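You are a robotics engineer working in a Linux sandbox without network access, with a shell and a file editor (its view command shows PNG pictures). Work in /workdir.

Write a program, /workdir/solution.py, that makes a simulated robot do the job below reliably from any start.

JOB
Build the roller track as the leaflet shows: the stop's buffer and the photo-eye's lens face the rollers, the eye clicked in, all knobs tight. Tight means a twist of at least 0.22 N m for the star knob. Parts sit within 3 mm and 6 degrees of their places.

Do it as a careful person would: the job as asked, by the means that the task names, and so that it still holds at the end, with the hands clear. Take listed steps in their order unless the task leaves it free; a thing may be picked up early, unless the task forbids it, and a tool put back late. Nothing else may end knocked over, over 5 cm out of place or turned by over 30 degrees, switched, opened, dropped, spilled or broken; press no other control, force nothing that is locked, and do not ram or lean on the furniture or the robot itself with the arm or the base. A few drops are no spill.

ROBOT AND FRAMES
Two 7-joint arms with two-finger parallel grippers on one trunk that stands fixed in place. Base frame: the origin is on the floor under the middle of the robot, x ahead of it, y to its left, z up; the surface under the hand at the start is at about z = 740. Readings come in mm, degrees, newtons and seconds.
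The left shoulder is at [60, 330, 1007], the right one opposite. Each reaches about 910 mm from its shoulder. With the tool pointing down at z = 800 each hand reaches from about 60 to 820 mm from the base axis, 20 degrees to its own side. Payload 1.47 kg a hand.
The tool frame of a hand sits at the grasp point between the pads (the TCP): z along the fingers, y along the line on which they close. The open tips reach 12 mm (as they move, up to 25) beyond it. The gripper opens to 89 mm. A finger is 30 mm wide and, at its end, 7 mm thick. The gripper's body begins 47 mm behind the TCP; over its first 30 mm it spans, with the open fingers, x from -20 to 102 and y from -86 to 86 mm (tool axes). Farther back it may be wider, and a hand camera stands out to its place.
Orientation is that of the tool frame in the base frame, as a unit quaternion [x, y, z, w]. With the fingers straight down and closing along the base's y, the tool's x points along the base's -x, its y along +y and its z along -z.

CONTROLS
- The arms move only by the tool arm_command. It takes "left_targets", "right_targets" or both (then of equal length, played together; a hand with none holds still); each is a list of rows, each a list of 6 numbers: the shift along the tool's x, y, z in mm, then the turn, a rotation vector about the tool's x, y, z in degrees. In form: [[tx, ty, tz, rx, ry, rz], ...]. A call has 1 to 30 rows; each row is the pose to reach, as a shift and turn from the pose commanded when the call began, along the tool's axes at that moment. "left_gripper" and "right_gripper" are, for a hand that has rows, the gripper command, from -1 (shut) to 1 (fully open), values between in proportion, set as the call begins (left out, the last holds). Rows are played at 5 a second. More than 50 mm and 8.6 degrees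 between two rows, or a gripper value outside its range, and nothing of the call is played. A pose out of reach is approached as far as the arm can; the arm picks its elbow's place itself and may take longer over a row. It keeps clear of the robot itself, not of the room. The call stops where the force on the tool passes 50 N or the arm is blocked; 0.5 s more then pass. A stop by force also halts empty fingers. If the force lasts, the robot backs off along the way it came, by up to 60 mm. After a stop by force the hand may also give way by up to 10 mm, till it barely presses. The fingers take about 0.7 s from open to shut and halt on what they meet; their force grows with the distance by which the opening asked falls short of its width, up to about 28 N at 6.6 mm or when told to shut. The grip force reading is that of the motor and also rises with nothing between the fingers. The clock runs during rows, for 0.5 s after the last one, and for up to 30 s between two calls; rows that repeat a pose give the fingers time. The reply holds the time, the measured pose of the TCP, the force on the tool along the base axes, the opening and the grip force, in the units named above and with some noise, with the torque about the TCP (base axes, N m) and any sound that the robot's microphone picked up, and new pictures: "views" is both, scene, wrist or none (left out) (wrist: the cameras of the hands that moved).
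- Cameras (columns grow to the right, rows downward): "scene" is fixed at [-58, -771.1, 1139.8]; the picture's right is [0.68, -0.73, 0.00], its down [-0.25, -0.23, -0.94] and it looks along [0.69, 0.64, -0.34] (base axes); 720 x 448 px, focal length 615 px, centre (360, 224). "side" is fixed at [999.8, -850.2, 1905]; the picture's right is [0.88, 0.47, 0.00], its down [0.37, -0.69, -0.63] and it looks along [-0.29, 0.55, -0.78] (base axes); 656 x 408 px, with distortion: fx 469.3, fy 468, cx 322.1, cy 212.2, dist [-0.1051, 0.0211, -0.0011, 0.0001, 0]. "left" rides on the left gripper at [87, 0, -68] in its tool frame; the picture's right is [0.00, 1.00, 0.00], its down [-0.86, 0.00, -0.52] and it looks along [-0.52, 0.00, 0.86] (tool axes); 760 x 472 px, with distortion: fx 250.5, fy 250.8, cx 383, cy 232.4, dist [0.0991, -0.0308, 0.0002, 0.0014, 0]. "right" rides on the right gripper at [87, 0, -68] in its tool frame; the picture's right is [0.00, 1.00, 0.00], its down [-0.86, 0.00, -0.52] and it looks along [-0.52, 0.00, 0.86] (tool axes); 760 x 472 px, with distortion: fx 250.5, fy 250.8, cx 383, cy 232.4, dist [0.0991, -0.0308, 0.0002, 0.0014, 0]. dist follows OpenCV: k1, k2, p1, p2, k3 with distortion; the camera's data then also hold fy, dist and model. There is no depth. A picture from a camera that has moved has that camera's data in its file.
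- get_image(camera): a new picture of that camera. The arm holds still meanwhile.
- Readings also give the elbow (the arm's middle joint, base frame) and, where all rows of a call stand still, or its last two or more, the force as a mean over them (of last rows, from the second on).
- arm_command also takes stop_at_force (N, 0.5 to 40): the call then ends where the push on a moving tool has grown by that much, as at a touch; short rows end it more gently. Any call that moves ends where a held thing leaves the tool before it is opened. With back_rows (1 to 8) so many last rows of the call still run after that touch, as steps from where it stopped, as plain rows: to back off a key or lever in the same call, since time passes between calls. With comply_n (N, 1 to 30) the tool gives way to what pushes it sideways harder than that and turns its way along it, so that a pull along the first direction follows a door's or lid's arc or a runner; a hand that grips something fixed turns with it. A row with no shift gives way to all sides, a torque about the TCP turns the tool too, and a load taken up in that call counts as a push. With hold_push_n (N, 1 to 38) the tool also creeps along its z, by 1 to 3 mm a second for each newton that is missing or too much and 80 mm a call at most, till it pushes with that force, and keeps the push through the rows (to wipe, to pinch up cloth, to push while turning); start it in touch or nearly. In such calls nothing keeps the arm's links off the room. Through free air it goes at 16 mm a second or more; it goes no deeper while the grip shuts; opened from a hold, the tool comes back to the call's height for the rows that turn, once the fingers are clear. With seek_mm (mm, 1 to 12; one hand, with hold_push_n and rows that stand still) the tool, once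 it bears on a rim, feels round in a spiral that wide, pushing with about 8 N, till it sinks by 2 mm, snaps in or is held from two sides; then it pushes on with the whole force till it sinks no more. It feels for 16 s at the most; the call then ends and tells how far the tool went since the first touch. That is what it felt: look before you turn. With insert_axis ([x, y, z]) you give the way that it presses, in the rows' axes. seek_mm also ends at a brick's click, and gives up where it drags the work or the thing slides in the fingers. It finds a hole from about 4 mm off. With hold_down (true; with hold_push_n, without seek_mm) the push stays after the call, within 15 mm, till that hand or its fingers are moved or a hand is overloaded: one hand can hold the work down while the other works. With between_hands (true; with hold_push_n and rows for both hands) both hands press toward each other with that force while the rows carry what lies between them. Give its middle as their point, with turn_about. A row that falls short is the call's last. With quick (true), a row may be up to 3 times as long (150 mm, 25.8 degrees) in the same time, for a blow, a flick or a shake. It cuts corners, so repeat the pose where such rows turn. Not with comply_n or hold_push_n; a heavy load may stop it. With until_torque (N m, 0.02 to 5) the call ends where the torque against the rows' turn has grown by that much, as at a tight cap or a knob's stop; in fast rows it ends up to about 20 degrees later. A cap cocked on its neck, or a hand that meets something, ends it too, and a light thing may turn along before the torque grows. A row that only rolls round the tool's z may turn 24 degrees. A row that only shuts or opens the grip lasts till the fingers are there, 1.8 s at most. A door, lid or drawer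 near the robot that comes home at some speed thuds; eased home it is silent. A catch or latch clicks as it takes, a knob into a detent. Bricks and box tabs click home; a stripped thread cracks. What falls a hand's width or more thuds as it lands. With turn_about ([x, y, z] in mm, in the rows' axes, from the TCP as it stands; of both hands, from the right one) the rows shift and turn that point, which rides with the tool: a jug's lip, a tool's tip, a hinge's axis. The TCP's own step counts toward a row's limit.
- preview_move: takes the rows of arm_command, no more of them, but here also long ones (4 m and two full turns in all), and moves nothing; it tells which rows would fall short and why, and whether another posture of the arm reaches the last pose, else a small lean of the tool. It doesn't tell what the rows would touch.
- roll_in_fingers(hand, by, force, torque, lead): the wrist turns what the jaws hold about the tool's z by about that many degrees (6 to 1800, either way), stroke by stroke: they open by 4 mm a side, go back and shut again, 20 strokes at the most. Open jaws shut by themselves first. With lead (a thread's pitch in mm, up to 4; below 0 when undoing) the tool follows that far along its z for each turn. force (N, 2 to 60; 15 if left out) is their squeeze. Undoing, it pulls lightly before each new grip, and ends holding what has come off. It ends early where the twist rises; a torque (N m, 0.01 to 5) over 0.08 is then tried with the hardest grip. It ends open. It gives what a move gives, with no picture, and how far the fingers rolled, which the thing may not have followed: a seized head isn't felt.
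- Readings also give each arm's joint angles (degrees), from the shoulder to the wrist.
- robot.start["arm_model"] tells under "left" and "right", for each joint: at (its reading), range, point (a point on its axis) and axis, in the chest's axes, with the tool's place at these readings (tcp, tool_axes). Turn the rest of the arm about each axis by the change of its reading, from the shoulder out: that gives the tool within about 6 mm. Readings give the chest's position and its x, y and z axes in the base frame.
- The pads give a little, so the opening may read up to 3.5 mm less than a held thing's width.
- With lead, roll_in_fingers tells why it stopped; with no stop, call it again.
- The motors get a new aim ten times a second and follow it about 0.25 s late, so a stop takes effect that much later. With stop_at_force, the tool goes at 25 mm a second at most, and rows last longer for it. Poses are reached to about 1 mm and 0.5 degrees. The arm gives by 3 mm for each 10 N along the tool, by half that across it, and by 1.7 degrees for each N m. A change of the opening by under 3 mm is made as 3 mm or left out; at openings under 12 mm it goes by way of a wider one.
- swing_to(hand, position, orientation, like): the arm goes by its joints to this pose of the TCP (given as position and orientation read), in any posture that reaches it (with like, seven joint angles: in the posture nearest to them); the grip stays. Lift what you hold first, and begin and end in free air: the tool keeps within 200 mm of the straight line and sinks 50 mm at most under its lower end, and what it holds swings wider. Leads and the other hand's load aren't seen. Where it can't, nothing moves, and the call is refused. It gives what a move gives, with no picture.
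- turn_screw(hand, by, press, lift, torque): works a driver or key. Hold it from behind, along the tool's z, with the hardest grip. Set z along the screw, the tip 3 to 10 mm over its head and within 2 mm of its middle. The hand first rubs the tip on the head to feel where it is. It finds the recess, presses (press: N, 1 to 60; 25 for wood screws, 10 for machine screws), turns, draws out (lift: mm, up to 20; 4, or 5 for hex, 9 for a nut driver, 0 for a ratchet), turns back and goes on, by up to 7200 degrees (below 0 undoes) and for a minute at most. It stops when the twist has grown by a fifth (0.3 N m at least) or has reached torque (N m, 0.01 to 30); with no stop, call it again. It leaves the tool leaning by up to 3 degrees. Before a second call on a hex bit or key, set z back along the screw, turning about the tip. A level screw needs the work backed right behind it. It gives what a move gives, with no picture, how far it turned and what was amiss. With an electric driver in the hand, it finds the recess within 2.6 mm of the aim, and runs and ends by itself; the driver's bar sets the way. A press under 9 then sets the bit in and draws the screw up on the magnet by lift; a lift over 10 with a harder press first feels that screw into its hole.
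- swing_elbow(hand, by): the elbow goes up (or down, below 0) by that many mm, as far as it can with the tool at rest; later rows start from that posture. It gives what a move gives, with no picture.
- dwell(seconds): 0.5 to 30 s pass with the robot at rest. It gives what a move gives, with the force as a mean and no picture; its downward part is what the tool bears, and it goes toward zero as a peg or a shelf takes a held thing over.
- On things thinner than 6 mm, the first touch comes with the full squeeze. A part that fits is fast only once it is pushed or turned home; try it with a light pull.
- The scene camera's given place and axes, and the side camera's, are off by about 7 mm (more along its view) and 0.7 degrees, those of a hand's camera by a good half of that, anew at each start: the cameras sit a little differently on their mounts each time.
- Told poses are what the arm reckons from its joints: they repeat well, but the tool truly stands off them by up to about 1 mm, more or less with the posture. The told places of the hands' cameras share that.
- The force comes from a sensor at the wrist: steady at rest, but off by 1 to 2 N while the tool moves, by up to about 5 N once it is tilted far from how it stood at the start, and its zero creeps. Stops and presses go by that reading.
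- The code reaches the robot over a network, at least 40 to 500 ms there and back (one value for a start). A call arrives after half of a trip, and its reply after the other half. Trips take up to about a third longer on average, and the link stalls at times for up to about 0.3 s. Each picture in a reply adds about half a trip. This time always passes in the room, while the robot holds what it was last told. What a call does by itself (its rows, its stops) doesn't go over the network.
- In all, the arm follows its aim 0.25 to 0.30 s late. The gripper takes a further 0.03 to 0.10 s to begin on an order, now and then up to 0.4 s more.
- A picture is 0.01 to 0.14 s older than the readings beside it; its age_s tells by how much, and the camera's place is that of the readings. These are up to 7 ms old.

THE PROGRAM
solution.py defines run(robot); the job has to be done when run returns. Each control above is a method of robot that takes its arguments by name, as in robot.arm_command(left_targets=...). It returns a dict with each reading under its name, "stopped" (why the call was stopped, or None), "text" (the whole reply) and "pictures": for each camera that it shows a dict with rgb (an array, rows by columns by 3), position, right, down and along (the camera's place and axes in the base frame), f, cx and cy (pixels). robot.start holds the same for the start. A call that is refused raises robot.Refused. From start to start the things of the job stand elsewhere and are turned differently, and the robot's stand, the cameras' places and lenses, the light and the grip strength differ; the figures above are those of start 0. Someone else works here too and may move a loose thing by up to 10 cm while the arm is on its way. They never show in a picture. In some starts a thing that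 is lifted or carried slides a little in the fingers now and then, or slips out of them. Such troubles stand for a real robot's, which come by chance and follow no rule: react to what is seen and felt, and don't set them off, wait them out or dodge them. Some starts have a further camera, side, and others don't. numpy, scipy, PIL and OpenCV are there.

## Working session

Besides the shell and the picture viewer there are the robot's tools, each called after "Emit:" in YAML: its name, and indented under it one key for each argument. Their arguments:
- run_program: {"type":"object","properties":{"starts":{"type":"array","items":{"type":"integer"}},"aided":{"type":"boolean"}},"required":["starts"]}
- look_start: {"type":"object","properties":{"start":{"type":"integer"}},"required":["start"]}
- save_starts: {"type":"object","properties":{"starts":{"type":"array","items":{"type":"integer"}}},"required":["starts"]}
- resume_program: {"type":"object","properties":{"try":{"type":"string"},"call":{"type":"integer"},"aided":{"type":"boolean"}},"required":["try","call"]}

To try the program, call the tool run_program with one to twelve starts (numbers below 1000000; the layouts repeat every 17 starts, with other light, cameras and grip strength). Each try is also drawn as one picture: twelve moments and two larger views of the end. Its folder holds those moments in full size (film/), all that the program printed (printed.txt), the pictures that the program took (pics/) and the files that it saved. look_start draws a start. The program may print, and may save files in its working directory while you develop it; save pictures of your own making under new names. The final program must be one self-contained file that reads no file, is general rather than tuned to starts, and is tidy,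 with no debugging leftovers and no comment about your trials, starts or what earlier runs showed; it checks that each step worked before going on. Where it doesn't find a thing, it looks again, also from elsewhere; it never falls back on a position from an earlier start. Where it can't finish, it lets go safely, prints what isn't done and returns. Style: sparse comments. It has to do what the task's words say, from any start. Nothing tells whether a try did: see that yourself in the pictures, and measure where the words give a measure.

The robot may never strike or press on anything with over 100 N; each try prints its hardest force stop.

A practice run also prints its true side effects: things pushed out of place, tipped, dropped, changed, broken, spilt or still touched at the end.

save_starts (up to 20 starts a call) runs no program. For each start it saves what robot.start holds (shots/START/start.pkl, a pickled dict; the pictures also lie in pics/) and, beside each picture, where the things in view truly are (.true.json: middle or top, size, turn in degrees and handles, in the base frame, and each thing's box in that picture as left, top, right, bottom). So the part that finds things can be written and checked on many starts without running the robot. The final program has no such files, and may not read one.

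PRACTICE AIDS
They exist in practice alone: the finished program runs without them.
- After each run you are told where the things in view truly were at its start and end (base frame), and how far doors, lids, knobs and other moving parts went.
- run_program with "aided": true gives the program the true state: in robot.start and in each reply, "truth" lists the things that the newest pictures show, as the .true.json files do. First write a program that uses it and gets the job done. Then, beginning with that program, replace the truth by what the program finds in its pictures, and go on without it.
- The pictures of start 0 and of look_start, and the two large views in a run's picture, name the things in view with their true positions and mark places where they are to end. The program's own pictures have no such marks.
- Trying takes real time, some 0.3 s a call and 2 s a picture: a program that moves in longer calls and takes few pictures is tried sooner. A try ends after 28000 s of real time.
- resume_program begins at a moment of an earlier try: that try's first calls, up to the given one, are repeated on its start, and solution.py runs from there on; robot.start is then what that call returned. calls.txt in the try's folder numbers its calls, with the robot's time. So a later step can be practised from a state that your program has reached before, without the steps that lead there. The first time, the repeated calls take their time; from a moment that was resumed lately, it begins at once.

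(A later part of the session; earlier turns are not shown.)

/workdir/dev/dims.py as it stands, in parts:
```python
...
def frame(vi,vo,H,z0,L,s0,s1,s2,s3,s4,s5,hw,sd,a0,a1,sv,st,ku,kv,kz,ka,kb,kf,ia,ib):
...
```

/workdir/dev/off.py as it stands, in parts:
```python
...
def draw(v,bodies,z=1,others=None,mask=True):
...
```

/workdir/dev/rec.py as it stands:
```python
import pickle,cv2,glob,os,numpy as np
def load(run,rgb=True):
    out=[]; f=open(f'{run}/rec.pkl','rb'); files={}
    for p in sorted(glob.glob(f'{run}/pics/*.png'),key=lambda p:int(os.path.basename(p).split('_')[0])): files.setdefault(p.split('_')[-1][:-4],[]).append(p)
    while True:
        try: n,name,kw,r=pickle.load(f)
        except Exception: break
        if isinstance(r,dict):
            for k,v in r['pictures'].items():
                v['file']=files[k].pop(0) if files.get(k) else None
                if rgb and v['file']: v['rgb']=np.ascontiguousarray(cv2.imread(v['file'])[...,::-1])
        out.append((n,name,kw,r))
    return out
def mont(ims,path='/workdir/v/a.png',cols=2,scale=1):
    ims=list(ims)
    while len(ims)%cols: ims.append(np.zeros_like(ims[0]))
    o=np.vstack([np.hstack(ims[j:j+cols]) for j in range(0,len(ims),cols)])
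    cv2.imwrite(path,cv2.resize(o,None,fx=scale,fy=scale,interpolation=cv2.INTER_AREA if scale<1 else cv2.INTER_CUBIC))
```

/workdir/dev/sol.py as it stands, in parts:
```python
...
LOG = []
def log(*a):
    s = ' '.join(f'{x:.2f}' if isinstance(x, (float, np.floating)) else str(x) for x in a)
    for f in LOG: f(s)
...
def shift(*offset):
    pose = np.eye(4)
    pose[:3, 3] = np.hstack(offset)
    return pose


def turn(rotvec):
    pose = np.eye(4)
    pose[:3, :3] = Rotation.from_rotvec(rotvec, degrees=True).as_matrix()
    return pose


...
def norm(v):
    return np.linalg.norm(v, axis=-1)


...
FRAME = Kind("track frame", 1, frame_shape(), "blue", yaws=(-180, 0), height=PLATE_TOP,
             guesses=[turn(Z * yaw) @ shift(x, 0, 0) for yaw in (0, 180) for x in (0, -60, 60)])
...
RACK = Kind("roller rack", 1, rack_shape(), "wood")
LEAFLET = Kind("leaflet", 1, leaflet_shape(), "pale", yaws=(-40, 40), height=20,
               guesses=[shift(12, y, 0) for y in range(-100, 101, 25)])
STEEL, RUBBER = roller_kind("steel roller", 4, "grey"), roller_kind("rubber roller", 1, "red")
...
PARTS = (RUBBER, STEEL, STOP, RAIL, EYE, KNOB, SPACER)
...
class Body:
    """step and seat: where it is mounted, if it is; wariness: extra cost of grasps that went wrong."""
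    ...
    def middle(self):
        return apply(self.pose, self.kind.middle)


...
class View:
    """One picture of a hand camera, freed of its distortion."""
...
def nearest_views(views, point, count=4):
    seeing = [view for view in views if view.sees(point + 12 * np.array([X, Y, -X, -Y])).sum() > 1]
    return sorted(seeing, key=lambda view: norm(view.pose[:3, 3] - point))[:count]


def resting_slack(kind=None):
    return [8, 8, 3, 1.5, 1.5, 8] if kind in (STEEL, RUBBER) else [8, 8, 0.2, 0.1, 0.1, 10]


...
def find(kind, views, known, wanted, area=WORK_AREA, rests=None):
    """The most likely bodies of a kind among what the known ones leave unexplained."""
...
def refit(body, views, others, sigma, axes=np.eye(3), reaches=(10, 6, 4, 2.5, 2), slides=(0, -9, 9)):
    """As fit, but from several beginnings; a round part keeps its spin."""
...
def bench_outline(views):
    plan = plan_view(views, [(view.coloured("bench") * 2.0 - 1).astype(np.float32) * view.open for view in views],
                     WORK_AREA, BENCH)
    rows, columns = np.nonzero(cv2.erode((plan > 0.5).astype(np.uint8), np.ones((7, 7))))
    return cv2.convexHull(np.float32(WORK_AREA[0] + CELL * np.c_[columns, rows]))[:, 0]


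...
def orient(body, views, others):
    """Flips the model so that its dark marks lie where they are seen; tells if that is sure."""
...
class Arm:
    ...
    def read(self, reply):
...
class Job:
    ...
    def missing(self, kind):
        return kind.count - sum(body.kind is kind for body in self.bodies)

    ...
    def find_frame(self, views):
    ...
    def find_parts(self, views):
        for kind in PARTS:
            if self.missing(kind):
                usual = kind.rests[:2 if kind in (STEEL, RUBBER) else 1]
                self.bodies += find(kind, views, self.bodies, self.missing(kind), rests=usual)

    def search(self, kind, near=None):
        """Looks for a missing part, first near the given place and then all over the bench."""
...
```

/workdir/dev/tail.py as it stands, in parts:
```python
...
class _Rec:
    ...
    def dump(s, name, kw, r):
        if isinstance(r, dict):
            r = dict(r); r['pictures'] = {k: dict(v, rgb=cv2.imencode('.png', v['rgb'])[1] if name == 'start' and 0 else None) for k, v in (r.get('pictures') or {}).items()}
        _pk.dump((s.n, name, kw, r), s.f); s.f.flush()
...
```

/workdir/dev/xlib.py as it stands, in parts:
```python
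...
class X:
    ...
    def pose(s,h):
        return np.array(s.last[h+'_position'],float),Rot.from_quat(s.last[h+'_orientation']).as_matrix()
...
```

```bash
cd /workdir/dev && cat > surv.py <<'EOF'
from off import *
import sys,time,json
def survey_views(run,last):
    R=load(run,rgb=False)
    class Rb: start=R[0][3]
    j=Job(Rb); V=[]
    for n,name,kw,r in R[1:last+1]:
        if not isinstance(r,dict) or not r['pictures']: continue
        for a in j.arms: a.read(r)
        for cam,p in r['pictures'].items():
            if cam in('left','right'):
                p['rgb']=np.ascontiguousarray(cv2.imread(p['file'])[...,::-1]); V.append(View([a for a in j.arms if a.name==cam][0],p)); p['rgb']=None
    return j,V
def truth(k):
    T={}
    for f in glob.glob(f'/workdir/shots/{k}/pics/*.true.json'):
        d=json.load(open(f)); d=d if isinstance(d,list) else d.get('things',d)
        for t in d: T[(t['name'],tuple(np.round(t.get('middle',t.get('top')),0)))]=t
    return list(T.values())
if __name__=='__main__':
  import re
  for name in sys.argv[1:]:
    run='/workdir/runs/'+name; t0=time.time()
    m=os.path.exists(run+'/log.txt') and re.search(r'\[(\d+) \d+\] have',open(run+'/log.txt').read())
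    j,views=survey_views(run,int(m[1]) if m else 999)
    sc=[]; LOG[:]=[lambda s: sc.append(s) if 'support' in s or s.startswith('frame') else None]
    j.find_frame(views); x,y=j.frame.pose[:2,3]
    j.bodies += find(LEAFLET, views, j.bodies, 1, (np.array([x + 100, y - 400]), np.array([x + 600, y + 400])))
    j.bodies += find(RACK, views, j.bodies, 1); j.outline = bench_outline(views); j.find_parts(views)
    for b in j.bodies:
        if b.kind in PARTS:
            b.oriented = b.oriented or orient(b, views, j.bodies)
            b.sc=refit(b, nearest_views(views, b.middle()) or views, j.bodies, resting_slack(b.kind))
    k=int(name.split('start')[1])%17; T=truth(k); errs=[]
    for b in j.bodies:
        c=[t for t in T if t['name']==b.kind.name]
        if b.kind in PARTS and c:
            e=min(norm(np.array(t.get('middle',t.get('top')))[:2]-b.middle()[:2]) for t in c)
            if e>4 or b.sc<.55: errs.append(f'{b.kind.name} {e:.0f} sc {b.sc:.2f}')
    print(name,k,len(views),'views %.0fs'%(time.time()-t0),sc[0][:10],'missing',[kk.name for kk in PARTS+(RACK,LEAFLET) if j.missing(kk)],errs,[s[9:] for s in sc if 'support' in s],[b.oriented for b in j.bodies if b.kind.marks],flush=True)
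    pickle.dump(([(b.kind.name,b.pose) for b in j.bodies],j.outline),open(f'/workdir/dev/surv/{name}.pkl','wb'))
EOF
mkdir -p surv; python3 -c "
import json,glob
f=glob.glob('/workdir/shots/0/pics/*.true.json')[0]; print(str(json.load(open(f)))[:500])"
(python3 surv.py $(ls ../runs | grep '^005\|^004') 012_start88 012_start75 012_start73 012_start78 > /tmp/s1.txt 2>&1 &  python3 surv.py $(ls ../runs | grep '^006') 012_start81 012_start82 012_start83 012_start84 > /tmp/s2.txt 2>&1; wait); cut -c1-260 /tmp/s1.txt /tmp/s2.txt
```

```text
{'time_s': 0.0, 'things': [{'name': 'track frame', 'centre': [562.0, 77.0, 802.0], 'size': [340.0, 247.0, 125.0], 'yaw': -91.0, 'tilt': 0, 'foot_top_z': [740.0, 865.0], 'box': [282, 135, 386, 238]}, {'name': 'steel roller', 'centre': [599.0, 388.0, 770.0], 'size': [37.0, 198.0, 37.0], 'yaw': 8.0, 'tilt': 0, 'foot_top_z': [751.0, 789.0], 'box': [379, 117, 400, 153]}, {'name': 'rubber roller', 'centre': [799.0, 453.0, 759.0], 'size': [37.0, 198.0, 37.0], 'yaw': -150.0, 'tilt': 0, 'foot_top_z': [74
Traceback (most recent call last):
  File "/workdir/dev/surv.py", line 25, in <module>
    j,views=survey_views(run,int(m[1]) if m else 999)
            ~~~~~~~~~~~~^^^^^^^^^^^^^^^^^^^^^^^^^^^^^
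  File "/workdir/dev/surv.py", line 4, in survey_views
    R=load(run,rgb=False)
  File "/workdir/dev/rec.py", line 3, in load
    out=[]; f=open(f'{run}/rec.pkl','rb'); files={}
              ~~~~^^^^^^^^^^^^^^^^^^^^^^^
FileNotFoundError: [Errno 2] No such file or directory: '/workdir/runs/004_start0/rec.pkl'
Traceback (most recent call last):
  File "/workdir/dev/surv.py", line 25, in <module>
    j,views=survey_views(run,int(m[1]) if m else 999)
            ~~~~~~~~~~~~^^^^^^^^^^^^^^^^^^^^^^^^^^^^^
  File "/workdir/dev/surv.py", line 9, in survey_views
    for a in j.arms: a.read(r)
                     ~~~~~~^^^
  File "/workdir/dev/sol.py", line 825, in read
    self.pose = shift(reply[self.name + "_position"])
                      ~~~~~^^^^^^^^^^^^^^^^^^^^^^^^^
KeyError: 'left_position'
```

```bash
cd /workdir/dev && sed -i "s/        for a in j.arms: a.read(r)/        for a in j.arms:\n            if a.name+'_position' in r: a.read(r)/; s/t.get('middle',t.get('top'))/t['centre']/g" surv.py
(python3 surv.py $(ls ../runs | grep '^005') 012_start88 012_start75 012_start73 012_start78 010_start68 > /tmp/s1.txt 2>&1 &  python3 surv.py $(ls ../runs | grep '^006') 012_start81 012_start82 012_start83 012_start84 > /tmp/s2.txt 2>&1; wait); cut -c1-260 /tmp/s1.txt /tmp/s2.txt
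```

```text
Traceback (most recent call last):
  File "/workdir/dev/surv.py", line 26, in <module>
    j,views=survey_views(run,int(m[1]) if m else 999)
            ~~~~~~~~~~~~^^^^^^^^^^^^^^^^^^^^^^^^^^^^^
  File "/workdir/dev/surv.py", line 4, in survey_views
    R=load(run,rgb=False)
  File "/workdir/dev/rec.py", line 3, in load
    out=[]; f=open(f'{run}/rec.pkl','rb'); files={}
              ~~~~^^^^^^^^^^^^^^^^^^^^^^^
FileNotFoundError: [Errno 2] No such file or directory: '/workdir/runs/005_start18/rec.pkl'
Traceback (most recent call last):
  File "/workdir/dev/surv.py", line 28, in <module>
    j.find_frame(views); x,y=j.frame.pose[:2,3]
    ~~~~~~~~~~~~^^^^^^^
  File "/workdir/dev/sol.py", line 1239, in find_frame
    raise Unfinished("the track frame was not found")
sol.Unfinished: the track frame was not found
```

```bash
cd /workdir/dev && ls ../runs/005_start18 ../runs/005_start18/pics ../runs/006_start34 ../runs/006_start34/pics | tr '\n' ' '; python3 -c "
import pickle; print(list(pickle.load(open('det2.pkl','rb'))))"; cat prep.py | head -30
```

```text
../runs/005_start18: calls.txt film film.png pics printed.txt shots.pkl solution.py start.pkl  ../runs/005_start18/pics: 000_left.json 000_left.png 000_right.json 000_right.png 000_scene.json 000_scene.png 000_side.json 000_side.png 002_left.json 002_left.png 003_right.json 003_right.png 005_left.json 005_left.png 006_right.json 006_right.png 009_left.json 009_left.png 010_right.json 010_right.png 012_right.json 012_right.png 015_right.json 015_right.png 018_right.json 018_right.png 022_left.json 022_left.png 024_left.json 024_left.png 027_left.json 027_left.png  ../runs/006_start34: calls.txt film film.png log.txt pics printed.txt rec.pkl solution.py  ../runs/006_start34/pics: 000_left.json 000_left.png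 000_right.json 000_right.png 000_scene.json 000_scene.png 000_side.json 000_side.png 005_left.json 005_left.png 007_left.json 007_left.png 010_left.json 010_left.png 012_left.json 012_left.png 016_left.json 016_left.png 019_left.json 019_left.png 021_left.json 021_left.png 024_left.json 024_left.png 026_right.json 026_right.png 028_right.json 028_right.png 031_right.json 031_right.png 033_right.json 033_right.png 037_right.json 037_right.png 040_right.json 040_right.png 042_right.json 042_right.png 045_right.json 045_right.png ['/workdir/runs/006_start34', '/workdir/runs/006_start36', '/workdir/runs/006_start37', '/workdir/runs/006_start44', '/workdir/runs/006_start47', '/workdir/runs/006_start48', '/workdir/runs/006_start49', '/workdir/runs/006_start50']
from off import *
def K(name,shape,mid): return type('K',(),dict(name=name,shape=shape,middle=np.array(mid,float),colour='grey'))
KS={'track frame':K('frame',frame_shape(),(0,0,0)),'steel roller':K('steel',roller_shape(),(0,0,0)),'rubber roller':K('rubber',roller_shape(),(0,0,0)),'end stop':K('stop',stop_shape(),(0,0,33)),
 'guide rail':K('rail',rail_shape(),(0,0,0)),'spacer':K('spacer',spacer_shape(),(0,0,0)),'photo-eye':K('eye',eye_shape(),(0,0,23)),'star knob':K('knob',knob_shape(),(0,0,15))}
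def prep(run):
    arms,V,T=views_of(run); B=[]
    for t in T:
        k=KS[t['name']]; P=shift(t['centre'])@turn(Z*t['yaw'])
        if k.name=='frame': P=shift(t['centre'][:2],BENCH)@turn(Z*t['yaw'])@shift(0,-23,0)
        if k.name=='eye': P=P@turn(X*90)@turn(Z*90)
        if k.name!='frame': P=P@shift(-k.middle)
        B.append(Body(k,P))
    calibrate(B[0],V,B,(14,10,7,4,2.5,2))
    for b in B[1:]:
        c=apply(b.pose,b.kind.middle); P0=b.pose
        vs=sorted([v for v in V if v.sees(c[None])[0]],key=lambda v:norm(v.pose[:3,3]-c))[:5]; b.vs=vs; b.score=(0,0)
        if not vs: continue
        best=None
        for a in (range(0,180,10) if b.kind.name=='eye' else range(0,51,10) if b.kind.name=='knob' else (0,180) if b.kind.name=='stop' else (0,)):
            b.pose=about(c,turn(Z*a))@P0
            s=fit(b,vs,B,[5,5,3,1 if b.kind.name in('steel','rubber') else .1,3 if b.kind.name in('steel','rubber') else .1,10])
            if best is None or s[0]>best[0][0]: best=(s,b.pose,a)
        b.score,b.pose,b.a=best; b.d=apply(b.pose,b.kind.middle)-c
    return arms,V,B
if __name__=='__main__':
    out={}
    for run in sorted(glob.glob('/workdir/runs/006*')):
        arms,V,B=prep(run); out[run]=([a.mount for a in arms.values()],[(b.kind.name,b.pose,0) for b in B])
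        for b in B[1:]:
            if b.score[1]: out.setdefault(b.kind.name,[]).append(np.r_[b.score[0],b.d,b.a])
```

```bash
cd /workdir/dev && sed -i "s/if not isinstance(r,dict) or not r\['pictures'\]: continue/if not isinstance(r,dict): continue/" surv.py
(python3 surv.py 012_start88 012_start75 012_start73 012_start78 010_start68 010_start70 010_start71 012_start83 012_start84 > /tmp/s1.txt 2>&1 &  python3 surv.py $(ls ../runs | grep '^006') 012_start81 012_start82  > /tmp/s2.txt 2>&1; wait); cut -c1-260 /tmp/s1.txt /tmp/s2.txt
```

```text
012_start88 3 16 views 37s frame 0.83 missing [] ['star knob 192 sc 0.78', 'star knob 98 sc 0.78'] [' end stop [ 0.   -1.41] [ -0.   0. 180.]', ' photo-eye [ 0.44  0.    0.   -0.59] [ -0. 180.  -0.]'] [True, np.True_]
012_start75 7 16 views 36s frame 0.83 missing [] ['star knob 211 sc 0.81', 'star knob 109 sc 0.77'] [' end stop [ 0.  -5.1] [ 0.  0. -0.]', ' photo-eye [ 0.93  0.    0.   -1.2 ] [  0.  -0. 180.]'] [True, np.True_]
012_start73 5 16 views 36s frame 0.82 missing [] ['star knob 174 sc 0.76', 'star knob 170 sc 0.75'] [' end stop [ 0.   -5.34] [-0. -0. -0.]', ' photo-eye [0. 0. 0. 0.] [-0. -0.  0.]'] [True, False]
012_start78 10 16 views 35s frame 0.79 missing [] ['star knob 209 sc 0.72', 'star knob 186 sc 0.70'] [' end stop [ 0.   -6.38] [ 0. -0.  0.]', ' photo-eye [ 0.    0.   -0.25 -0.27] [  0.   0. 180.]'] [True, False]
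010_start68 0 16 views 37s frame 0.82 missing [] ['star knob 163 sc 0.76', 'star knob 71 sc 0.77'] [' end stop [3.9 0. ] [-0.  0.  0.]', ' photo-eye [ 1.97 -0.22 -0.24 -2.66] [ -0. 180.  -0.]'] [np.True_, np.True_]
010_start70 2 16 views 37s frame 0.81 missing [] ['star knob 98 sc 0.73', 'star knob 151 sc 0.67'] [' end stop [1.45 0.  ] [0. 0. 0.]', ' photo-eye [0. 0. 0. 0.] [-0.  0. -0.]'] [np.True_, False]
010_start71 3 16 views 36s frame 0.82 missing [] ['star knob 191 sc 0.74', 'star knob 96 sc 0.72'] [' end stop [ 0.   -1.77] [-0. -0. -0.]', ' photo-eye [ 0.44  0.    0.   -0.59] [ -0. 180.  -0.]'] [True, np.True_]
012_start83 15 16 views 33s frame 0.82 missing [] ['star knob 201 sc 0.77', 'star knob 114 sc 0.73'] [' end stop [ 0.   -4.26] [0. 0. 0.]', ' photo-eye [ 0.45  0.    0.   -0.59] [ -0. 180.  -0.]'] [True, np.True_]
012_start84 16 24 views 38s frame 0.81 missing ['steel roller'] ['star knob 87 sc 0.79', 'star knob 167 sc 0.75'] [' end stop [6.13 0.  ] [ 0.  0. -0.]', ' photo-eye [ 0.    0.   -0.27 -0.33] [ 0. -0.  0.]'] [np.True_, False]
006_start34 0 16 views 38s frame 0.78 missing [] ['star knob 164 sc 0.69', 'star knob 71 sc 0.63'] [' end stop [3.45 0.  ] [-0.  0.  0.]', ' photo-eye [ 2.02 -0.21 -0.22 -2.77] [   0. -180.    0.]'] [np.True_, np.True_]
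006_start36 2 16 views 36s frame 0.81 missing [] ['star knob 97 sc 0.77', 'star knob 151 sc 0.77'] [' end stop [1.46 0.  ] [-0. -0. -0.]', ' photo-eye [ 0.    0.   -0.18 -0.24] [  0.  -0. 180.]'] [np.True_, False]
006_start37 3 16 views 36s frame 0.78 missing [] ['star knob 192 sc 0.67', 'star knob 97 sc 0.67'] [' end stop [ 0.   -1.78] [  0.   0. 180.]', ' photo-eye [ 0.44  0.    0.   -0.59] [ -0. 180.  -0.]'] [True, np.True_]
006_start44 10 16 views 35s frame 0.84 missing [] ['star knob 186 sc 0.80', 'star knob 209 sc 0.76'] [' end stop [ 0.  -7.7] [0. 0. 0.]', ' photo-eye [ 0.    0.   -0.25 -0.26] [  0.   0. 180.]'] [True, False]
006_start47 13 16 views 36s frame 0.80 missing ['steel roller'] ['star knob 256 sc 0.83', 'star knob 180 sc 0.78'] [' end stop [ 0.   -3.85] [-0.  0.  0.]', ' photo-eye [ 0.    0.   -0.23 -0.27] [  0.  -0. 180.]'] [True, False]
006_start48 14 16 views 36s frame 0.78 missing ['spacer'] ['star knob 165 sc 0.61', 'star knob 242 sc 0.59'] [' end stop [ 0.  -3.5] [0. 0. 0.]', ' photo-eye [ 0.45  0.    0.   -0.61] [ -0.   0. 180.]'] [True, np.True_]
006_start49 15 16 views 35s frame 0.82 missing ['roller rack'] ['star knob 114 sc 0.75', 'star knob 200 sc 0.72'] [' end stop [ 0.   -5.52] [ 0. -0. -0.]', ' photo-eye [0. 0. 0. 0.] [-0. -0. -0.]'] [True, False]
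006_start50 16 16 views 33s frame 0.83 missing ['steel roller'] ['star knob 166 sc 0.76', 'star knob 86 sc 0.74'] [' end stop [6.17 0.  ] [ 0. -0.  0.]', ' photo-eye [0. 0. 0. 0.] [ 0. -0. -0.]'] [np.True_, False]
012_start81 13 16 views 33s frame 0.78 missing [] ['star knob 256 sc 0.62', 'star knob 179 sc 0.61'] [' end stop [ 0.   -4.08] [-0. -0.  0.]', ' photo-eye [ 0.    0.   -0.2  -0.23] [ -0.   0. 180.]'] [True, False]
012_start82 14 16 views 33s frame 0.81 missing [] ['star knob 165 sc 0.69', 'star knob 242 sc 0.70'] [' end stop [ 0.   -4.59] [ 0.  0. -0.]', ' photo-eye [ 0.45  0.    0.   -0.6 ] [ -0.  -0. 180.]'] [True, np.True_]
```

```bash
cd /workdir/dev && grep -n 'have steel\|search\|? steel' ../runs/012_start84/log.txt | cut -c1-130 | head -40; cat > t.py <<'EOF'
from surv import *
import sol
out=[]
for name,last,kind in (('012_start84',60,STEEL),('006_start47',999,STEEL)):
    j,views=survey_views('/workdir/runs/'+name,last if last==999 else int(__import__('re').search(r'\[(\d+) \d+\] have',open('/workdir/runs/'+name+'/log.txt').read())[1]))
    j.find_frame(views)
    KN={k.name:k for k in (FRAME,RACK,LEAFLET)+PARTS}
    B=[Body(KN[n],P) for n,P in pickle.load(open(f'surv/{name}.pkl','rb'))[0]]
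    print([b.middle() for b in B if b.kind is kind],[t['centre'] for t in truth(int(name[-2:])%17) if t['name']==kind.name])
    LOG[:]=[print]
    find(kind,views,B,1); LOG[:]=[]
    for t in truth(int(name[-2:])%17):
        if t['name']==kind.name and min(norm(b.middle()-t['centre']) for b in B)>10:
            b=Body(kind,shift(t['centre'])@turn(Z*t['yaw'])); vs=nearest_views(views,b.middle())
            print(t, refit(b,vs,B,resting_slack(kind))); out+=[draw(v,[b],1,B) for v in vs[:2]]
mont(out)
EOF
python3 t.py
```

```text
34:[33 70]    ? steel roller [389.73 368.1  768.3 ] hunch 0.70 fit 0.63
35:[33 70]    ? steel roller [666.72 369.82 758.6 ] hunch 0.65 fit 0.64
36:[33 70]    ? steel roller [509.53 356.01 764.27] hunch 0.64 fit 0.49
37:[33 70]    ? steel roller [ 774.42 -343.91  759.37] hunch 0.62 fit 0.26
38:[33 70]    ? steel roller [ 663.1  -341.78  754.86] hunch 0.58 fit 0.26
39:[33 70]    ? steel roller [ 731.56 -341.73  759.03] hunch 0.55 fit 0.31
40:[33 70]    ? steel roller [509.91 355.88 770.25] hunch 0.71 fit 0.55
41:[33 70]    ? steel roller [390.36 367.85 770.28] hunch 0.70 fit 0.66
42:[33 70]    ? steel roller [666.5  369.37 759.37] hunch 0.70 fit 0.63
43:[33 70]    ? steel roller [ 768.02 -345.84  774.44] hunch 0.51 fit 0.28
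44:[33 70]    ? steel roller [ 659.32 -340.12  773.86] hunch 0.44 fit 0.30
45:[33 70]    ? steel roller [ 719.94 -343.53  773.98] hunch 0.43 fit 0.31
87:[41 114]    ? steel roller [666.36 370.82 760.17] hunch 0.40 fit 0.60
88:[41 114]    ? steel roller [389.47 365.96 757.74] hunch 0.38 fit 0.25
89:[41 114]    ? steel roller [593.89 111.44 757.68] hunch 0.32 fit 0.17
90:[41 114]    ? steel roller [510.45 355.67 770.51] hunch 0.40 fit 0.63
91:[41 114]    ? steel roller [390.   369.   770.05] hunch 0.40 fit 0.00
92:[41 114]    ? steel roller [668.18 371.54 765.14] hunch 0.38 fit 0.23
98:[50 134]    ? steel roller [667.05 369.64 758.99] hunch 0.40 fit 0.00
99:[50 134]    ? steel roller [385.08 366.61 759.46] hunch 0.35 fit 0.30
100:[50 134]    ? steel roller [285.38 433.06 759.35] hunch 0.34 fit 0.78
101:[50 134]    ? steel roller [510.18 355.16 769.32] hunch 0.40 fit 0.00
102:[50 134]    ? steel roller [389.47 367.25 769.46] hunch 0.39 fit 0.00
103:[50 134]    ? steel roller [666.77 369.58 759.31] hunch 0.37 fit 0.00
108:[50 134] have steel roller [390.29 367.52 770.31] 174.43
109:[50 134] have steel roller [666.57 369.57 759.05] 7.42
110:[50 134] have steel roller [509.84 355.85 770.1 ] 174.23
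124:[50 134] have steel roller [285.41 433.07 759.48] 176.03
146:[72 185]    ? steel roller [664.87 369.25 758.84] hunch 0.80 fit 0.49
147:[72 185]    ? steel roller [567.   348.   759.05] hunch 0.41 fit 0.00
148:[72 185]    ? steel roller [503.86 353.93 759.21] hunch 0.29 fit 0.00
149:[72 185]    ? steel roller [666.28 369.5  761.46] hunch 0.80 fit 0.45
150:[72 185]    ? steel roller [568.84 348.12 769.36] hunch 0.41 fit 0.00
151:[72 185]    ? steel roller [510.57 355.91 769.39] hunch 0.30 fit 0.00
152:[72 185] search steel roller [array([664.87, 369.25, 758.84])]
[array([390.36, 367.51, 770.52]), array([666.61, 369.46, 759.15]), array([509.84, 355.8 , 770.48])] [[667.0, 369.0, 759.0], [285.0, 433.0, 759.0], [510.0, 355.0, 770.0], [390.0, 367.0, 770.0]]
   ? steel roller [666.95 369.38 759.36] hunch 0.40 fit 0.00
   ? steel roller [389.46 366.89 758.25] hunch 0.35 fit 0.13
   ? steel roller [593.67 104.86 758.5 ] hunch 0.33 fit 0.23
   ? steel roller [506.98 356.12 770.41] hunch 0.40 fit 0.22
   ? steel roller [390.01 367.17 770.03] hunch 0.39 fit 0.00
   ? steel roller [666.59 369.44 759.7 ] hunch 0.37 fit 0.00
{'name': 'steel roller', 'centre': [285.0, 433.0, 759.0], 'size': [37.0, 198.0, 37.0], 'yaw': -4.0, 'tilt': 0, 'foot_top_z': [740.0, 777.0], 'box': [590, 35, 741, 80]} 0.7522108812360411
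[array([441.43, 463.03, 770.23]), array([620.83, 450.83, 770.55]), array([562.22, 454.67, 771.42])] [[561.0, 455.0, 770.0], [441.0, 463.0, 770.0], [621.0, 451.0, 770.0], [809.0, 488.0, 759.0]]
   ? steel roller [812.71 496.32 758.35] hunch 0.74 fit 0.39
   ? steel roller [356.44 641.68 758.63] hunch 0.37 fit 0.20
   ? steel roller [433.37 467.22 757.27] hunch 0.36 fit 0.58
   ? steel roller [807.32 490.56 768.74] hunch 0.73 fit 0.37
   ? steel roller [437.57 462.78 767.09] hunch 0.41 fit 0.43
   ? steel roller [621.37 450.95 770.94] hunch 0.36 fit 0.00
{'name': 'steel roller', 'centre': [809.0, 488.0, 759.0], 'size': [37.0, 198.0, 37.0], 'yaw': 150.0, 'tilt': 112, 'foot_top_z': [734.0, 783.0]} 0.6537306246279084
```

```bash
cd /workdir && python3 - <<'EOF'
import re,glob
for f in sorted(glob.glob('runs/01[02]*/log.txt')):
    kind=''; end=False
    for l in open(f):
        if 'star knob does not get' in l: break
        m=re.search(r'\] move (\S+ ?\S*) \[',l)
        if m: kind=m[1]
        m=re.search(r'lowered .* left (\S+) of',l)
        if (m and abs(float(m[1]))>1.6) or 'pressed' in l: print(f[5:16],kind[:12],re.sub(r' +',' ',l.strip())[:130])
EOF
```

```text
010_start68 photo-eye [136 311] pressed left -0.30 [-4.3 -0.2 17.2] _grip_force: 27.7
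010_start68 star knob [295 631] lowered (0, 0) left 5.83 of 5.80 [-0.19 -0.22 5.83] [-0.3 -0.1 0.3] [-0.1 -0.15 -0.02]
010_start68 star knob [429 875] lowered (0, 0) left 6.55 of 5.80 [0.48 0.81 6.55] [-0.2 0.4 0.7] [-0.02 0. 0. ]
010_start70 photo-eye [153 353] pressed left -0.63 [-4.2 -4.6 21.6] p_force: 26.7
010_start70 spacer [167 381] lowered (0, 0) left 61.68 of 63 [ 0.3 0.16 61.68] [-0.1 0.3 -0.1] [-0.03 0. 0.01]
010_start70 guide rail [238 527] lowered (0, 0) left 31.27 of 31 [-0.29 0.26 31.27] [-0.3 -0.2 0.7] [-0.02 0. -0.03]
010_start71 photo-eye [137 335] pressed left 0.78 [-2.3 -2.1 15.8] 20.0
010_start71 star knob [472 1070] lowered (0, 0) left 26.80 of 5.80 [40.59 6.64 26.8 ] [-0.1 -0.5 0.3] [ 0.06 -0.01 -0.01]
010_start71 star knob [477 1075] lowered (0, 0) left 26.02 of 5.80 [38.46 6.8 26.02] [-0.3 -0.5 0.5] [ 0.06 -0.02 -0.01]
010_start71 star knob [482 1081] lowered (0.9, 0) left 24.57 of 5.80 [34.48 7.41 24.57] [-0.3 -0.2 0.4] [ 0.02 -0.03 -0.01]
010_start71 star knob [487 1087] lowered (-0.9, 0) left 25.08 of 5.80 [33.88 7.12 25.08] [-0.5 -0.3 0.2] [ 0.04 -0.07 -0.01]
010_start71 star knob [492 1093] lowered (0, 0.9) left 25.16 of 5.80 [31.22 6.89 25.16] [-0.1 -0.5 0.3] [ 0.06 -0.01 0. ]
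010_start71 star knob [497 1099] lowered (0, -0.9) left 24.62 of 5.80 [29.37 8.09 24.62] [-0.3 -0.3 0.5] [ 0.03 -0.03 0.01]
010_start71 star knob [502 1104] lowered (1.3, 1.3) left 24.94 of 5.80 [26.13 5.68 24.94] [-0.4 -0.4 0.3] [ 0.05 -0.04 0. ]
010_start71 star knob [507 1110] lowered (-1.3, -1.3) left 24.50 of 5.80 [27.64 8.48 24.5 ] [-0.3 -0.6 0.3] [ 0.07 -0.02 0.01]
010_start71 star knob [512 1116] lowered (1.3, -1.3) left 24.13 of 5.80 [23.01 8.31 24.13] [-0.3 -0.6 0.3] [ 0.08 -0.03 0.02]
010_start71 star knob [517 1121] lowered (-1.3, 1.3) left 25.77 of 5.80 [25.86 7.08 25.77] [-0.6 -0.5 0.4] [ 0.06 -0.08 -0.01]
012_start73 spacer [203 488] lowered (0, 0) left 62.91 of 63 [ 0.34 0.13 62.91] [-0.4 0.3 0.3] [-0.09 0.01 -0.02]
012_start75 photo-eye [138 340] lowered (0, 0) left 2.41 of 10 [1.56 1.34 2.41] [1.4 1.2 2.4] [-0.22 0.09 0.09]
012_start78 steel roller [57 150] lowered (0, 0) left 1.80 of 24 [-0.08 0.09 1.8 ] [ 0. 0. -1.7] [ 0.06 -0.02 -0.01]
012_start78 steel roller [84 202] lowered (0, 0) left 5.34 of 24 [-0.34 0.32 5.34] [ 0.3 0.4 -2.3] [0.06 0.03 0.02]
012_start78 steel roller [85 204] pressed left 5.44 [ 0.2 0.7 -2. ]
012_start78 steel roller [90 211] lowered (0, 0) left 4.69 of 24 [-0.56 -0.42 4.69] [-0.5 1. -1.6] [ 0.05 -0.08 -0.08]
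012_start78 steel roller [91 213] pressed left 4.29 [-0.4 0.6 -0.9]
012_start78 steel roller [96 221] lowered (0.9, 0) left 4.15 of 24 [-1.27 0.01 4.15] [ 0.2 1.9 -1.9] [ 0.07 -0.02 0.03]
012_start78 steel roller [97 222] pressed left 4.15 [ 0.8 2.5 -2.1]
012_start78 steel roller [102 230] lowered (-0.9, 0) left 3.84 of 24 [0.48 0.58 3.84] [ 0. -0.1 -1.6] [ 0.03 -0.03 0. ]
012_start78 steel roller [103 232] pressed left 3.74 [ 0.2 0.1 -2.2]
012_start78 steel roller [108 240] lowered (0, 0.9) left 3.61 of 24 [-0.39 0.07 3.61] [-0.1 0.6 -2.3] [ 0.04 -0.01 -0.03]
012_start78 steel roller [109 242] pressed left 3.51 [ 0.6 -0.4 -0.4]
012_start78 steel roller [114 250] lowered (0, -0.9) left 3.30 of 24 [-0.44 0.05 3.3 ] [ 0.2 0.3 -2.3] [ 0.02 0.02 -0.03]
012_start78 steel roller [115 252] pressed left 2.90 [ 0. 0.9 -0.8]
012_start78 end stop [203 426] lowered (0, 0) left 18.91 of 36 [ 0.2 -0.41 18.91] [ 0.2 0.4 -0.3] [-0.08 0.05 -0.02]
012_start78 end stop [204 428] pressed left 17.81 [0.9 0.3 0.2]
012_start78 end stop [209 436] lowered (0, 0) left 17.62 of 36 [ 0.01 0.53 17.62] [ 0.7 0.2 -1.1] [-0.1 0.01 -0.01]
012_start78 end stop [210 437] pressed left 17.82 [2.6 0.4 1. ]
012_start78 end stop [215 445] lowered (0.9, 0) left 18.12 of 36 [ 0.89 0.03 18.12] [ 0.4 0.4 -0.5] [-0.11 0.08 -0.02]
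012_start78 end stop [216 446] pressed left 17.92 [-0.2 0.2 -1.1]
012_start81 spacer [236 593] lowered (0, 0) left 62.03 of 63 [-0.66 0.24 62.03] [ 0.7 -0.1 0.4] [-0.02 0.17 0.01]
012_start81 spacer [241 601] lowered (0, 0) left 62.58 of 63 [-0.03 0.09 62.58] [ 0.9 -0.1 0.3] [-0.02 0.17 0.01]
012_start81 guide rail [276 683] lowered (0, 0) left 30.92 of 31 [-0.76 -0.01 30.92] [-0.2 -1.2 0.5] [0.18 0.16 0.06]
012_start82 photo-eye [149 325] lowered (0, 0) left -2.96 of 10 [-0.41 0.51 -2.96] [-0.1 -0.4 2.3] [-0.05 -0.01 0.01]
012_start83 guide rail [261 579] lowered (0, 0) left 4.33 of 31 [ 0.29 -0.08 4.33] [ 0.5 -0.8 0. ] [-0.15 0.04 0. ]
012_start83 guide rail [262 582] pressed left 3.43 [ 0.3 -0.2 1.1]
012_start83 guide rail [267 589] lowered (0, 0) left 31.17 of 31 [ 0.7 0.56 31.17] [ 0. -1.3 -0.4] [-0.1 0.1 0.01]
012_start83 guide rail [272 598] lowered (0.9, 0) left 2.96 of 31 [-0.3 0.32 2.96] [0.7 0.4 0.9] [-0.22 0.05 0.03]
012_start83 guide rail [273 600] pressed left 2.56 [0.3 0. 1.2]
012_start84 photo-eye [173 399] lowered (0, 0) left 1.71 of 10 [0.25 0.72 1.71] [1. 0.2 1.1] [-0.1 0.05 0.03]
012_start84 spacer [218 490] lowered (0, 0) left 62.48 of 63 [-0.15 0.73 62.48] [0.1 0.2 0.3] [-0.01 0.04 0. ]
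012_start84 spacer [223 500] lowered (0, 0) left 2.04 of 63 [-0.6 0.69 2.04] [0.6 0. 1.7] [0.06 0.02 0. ]
```

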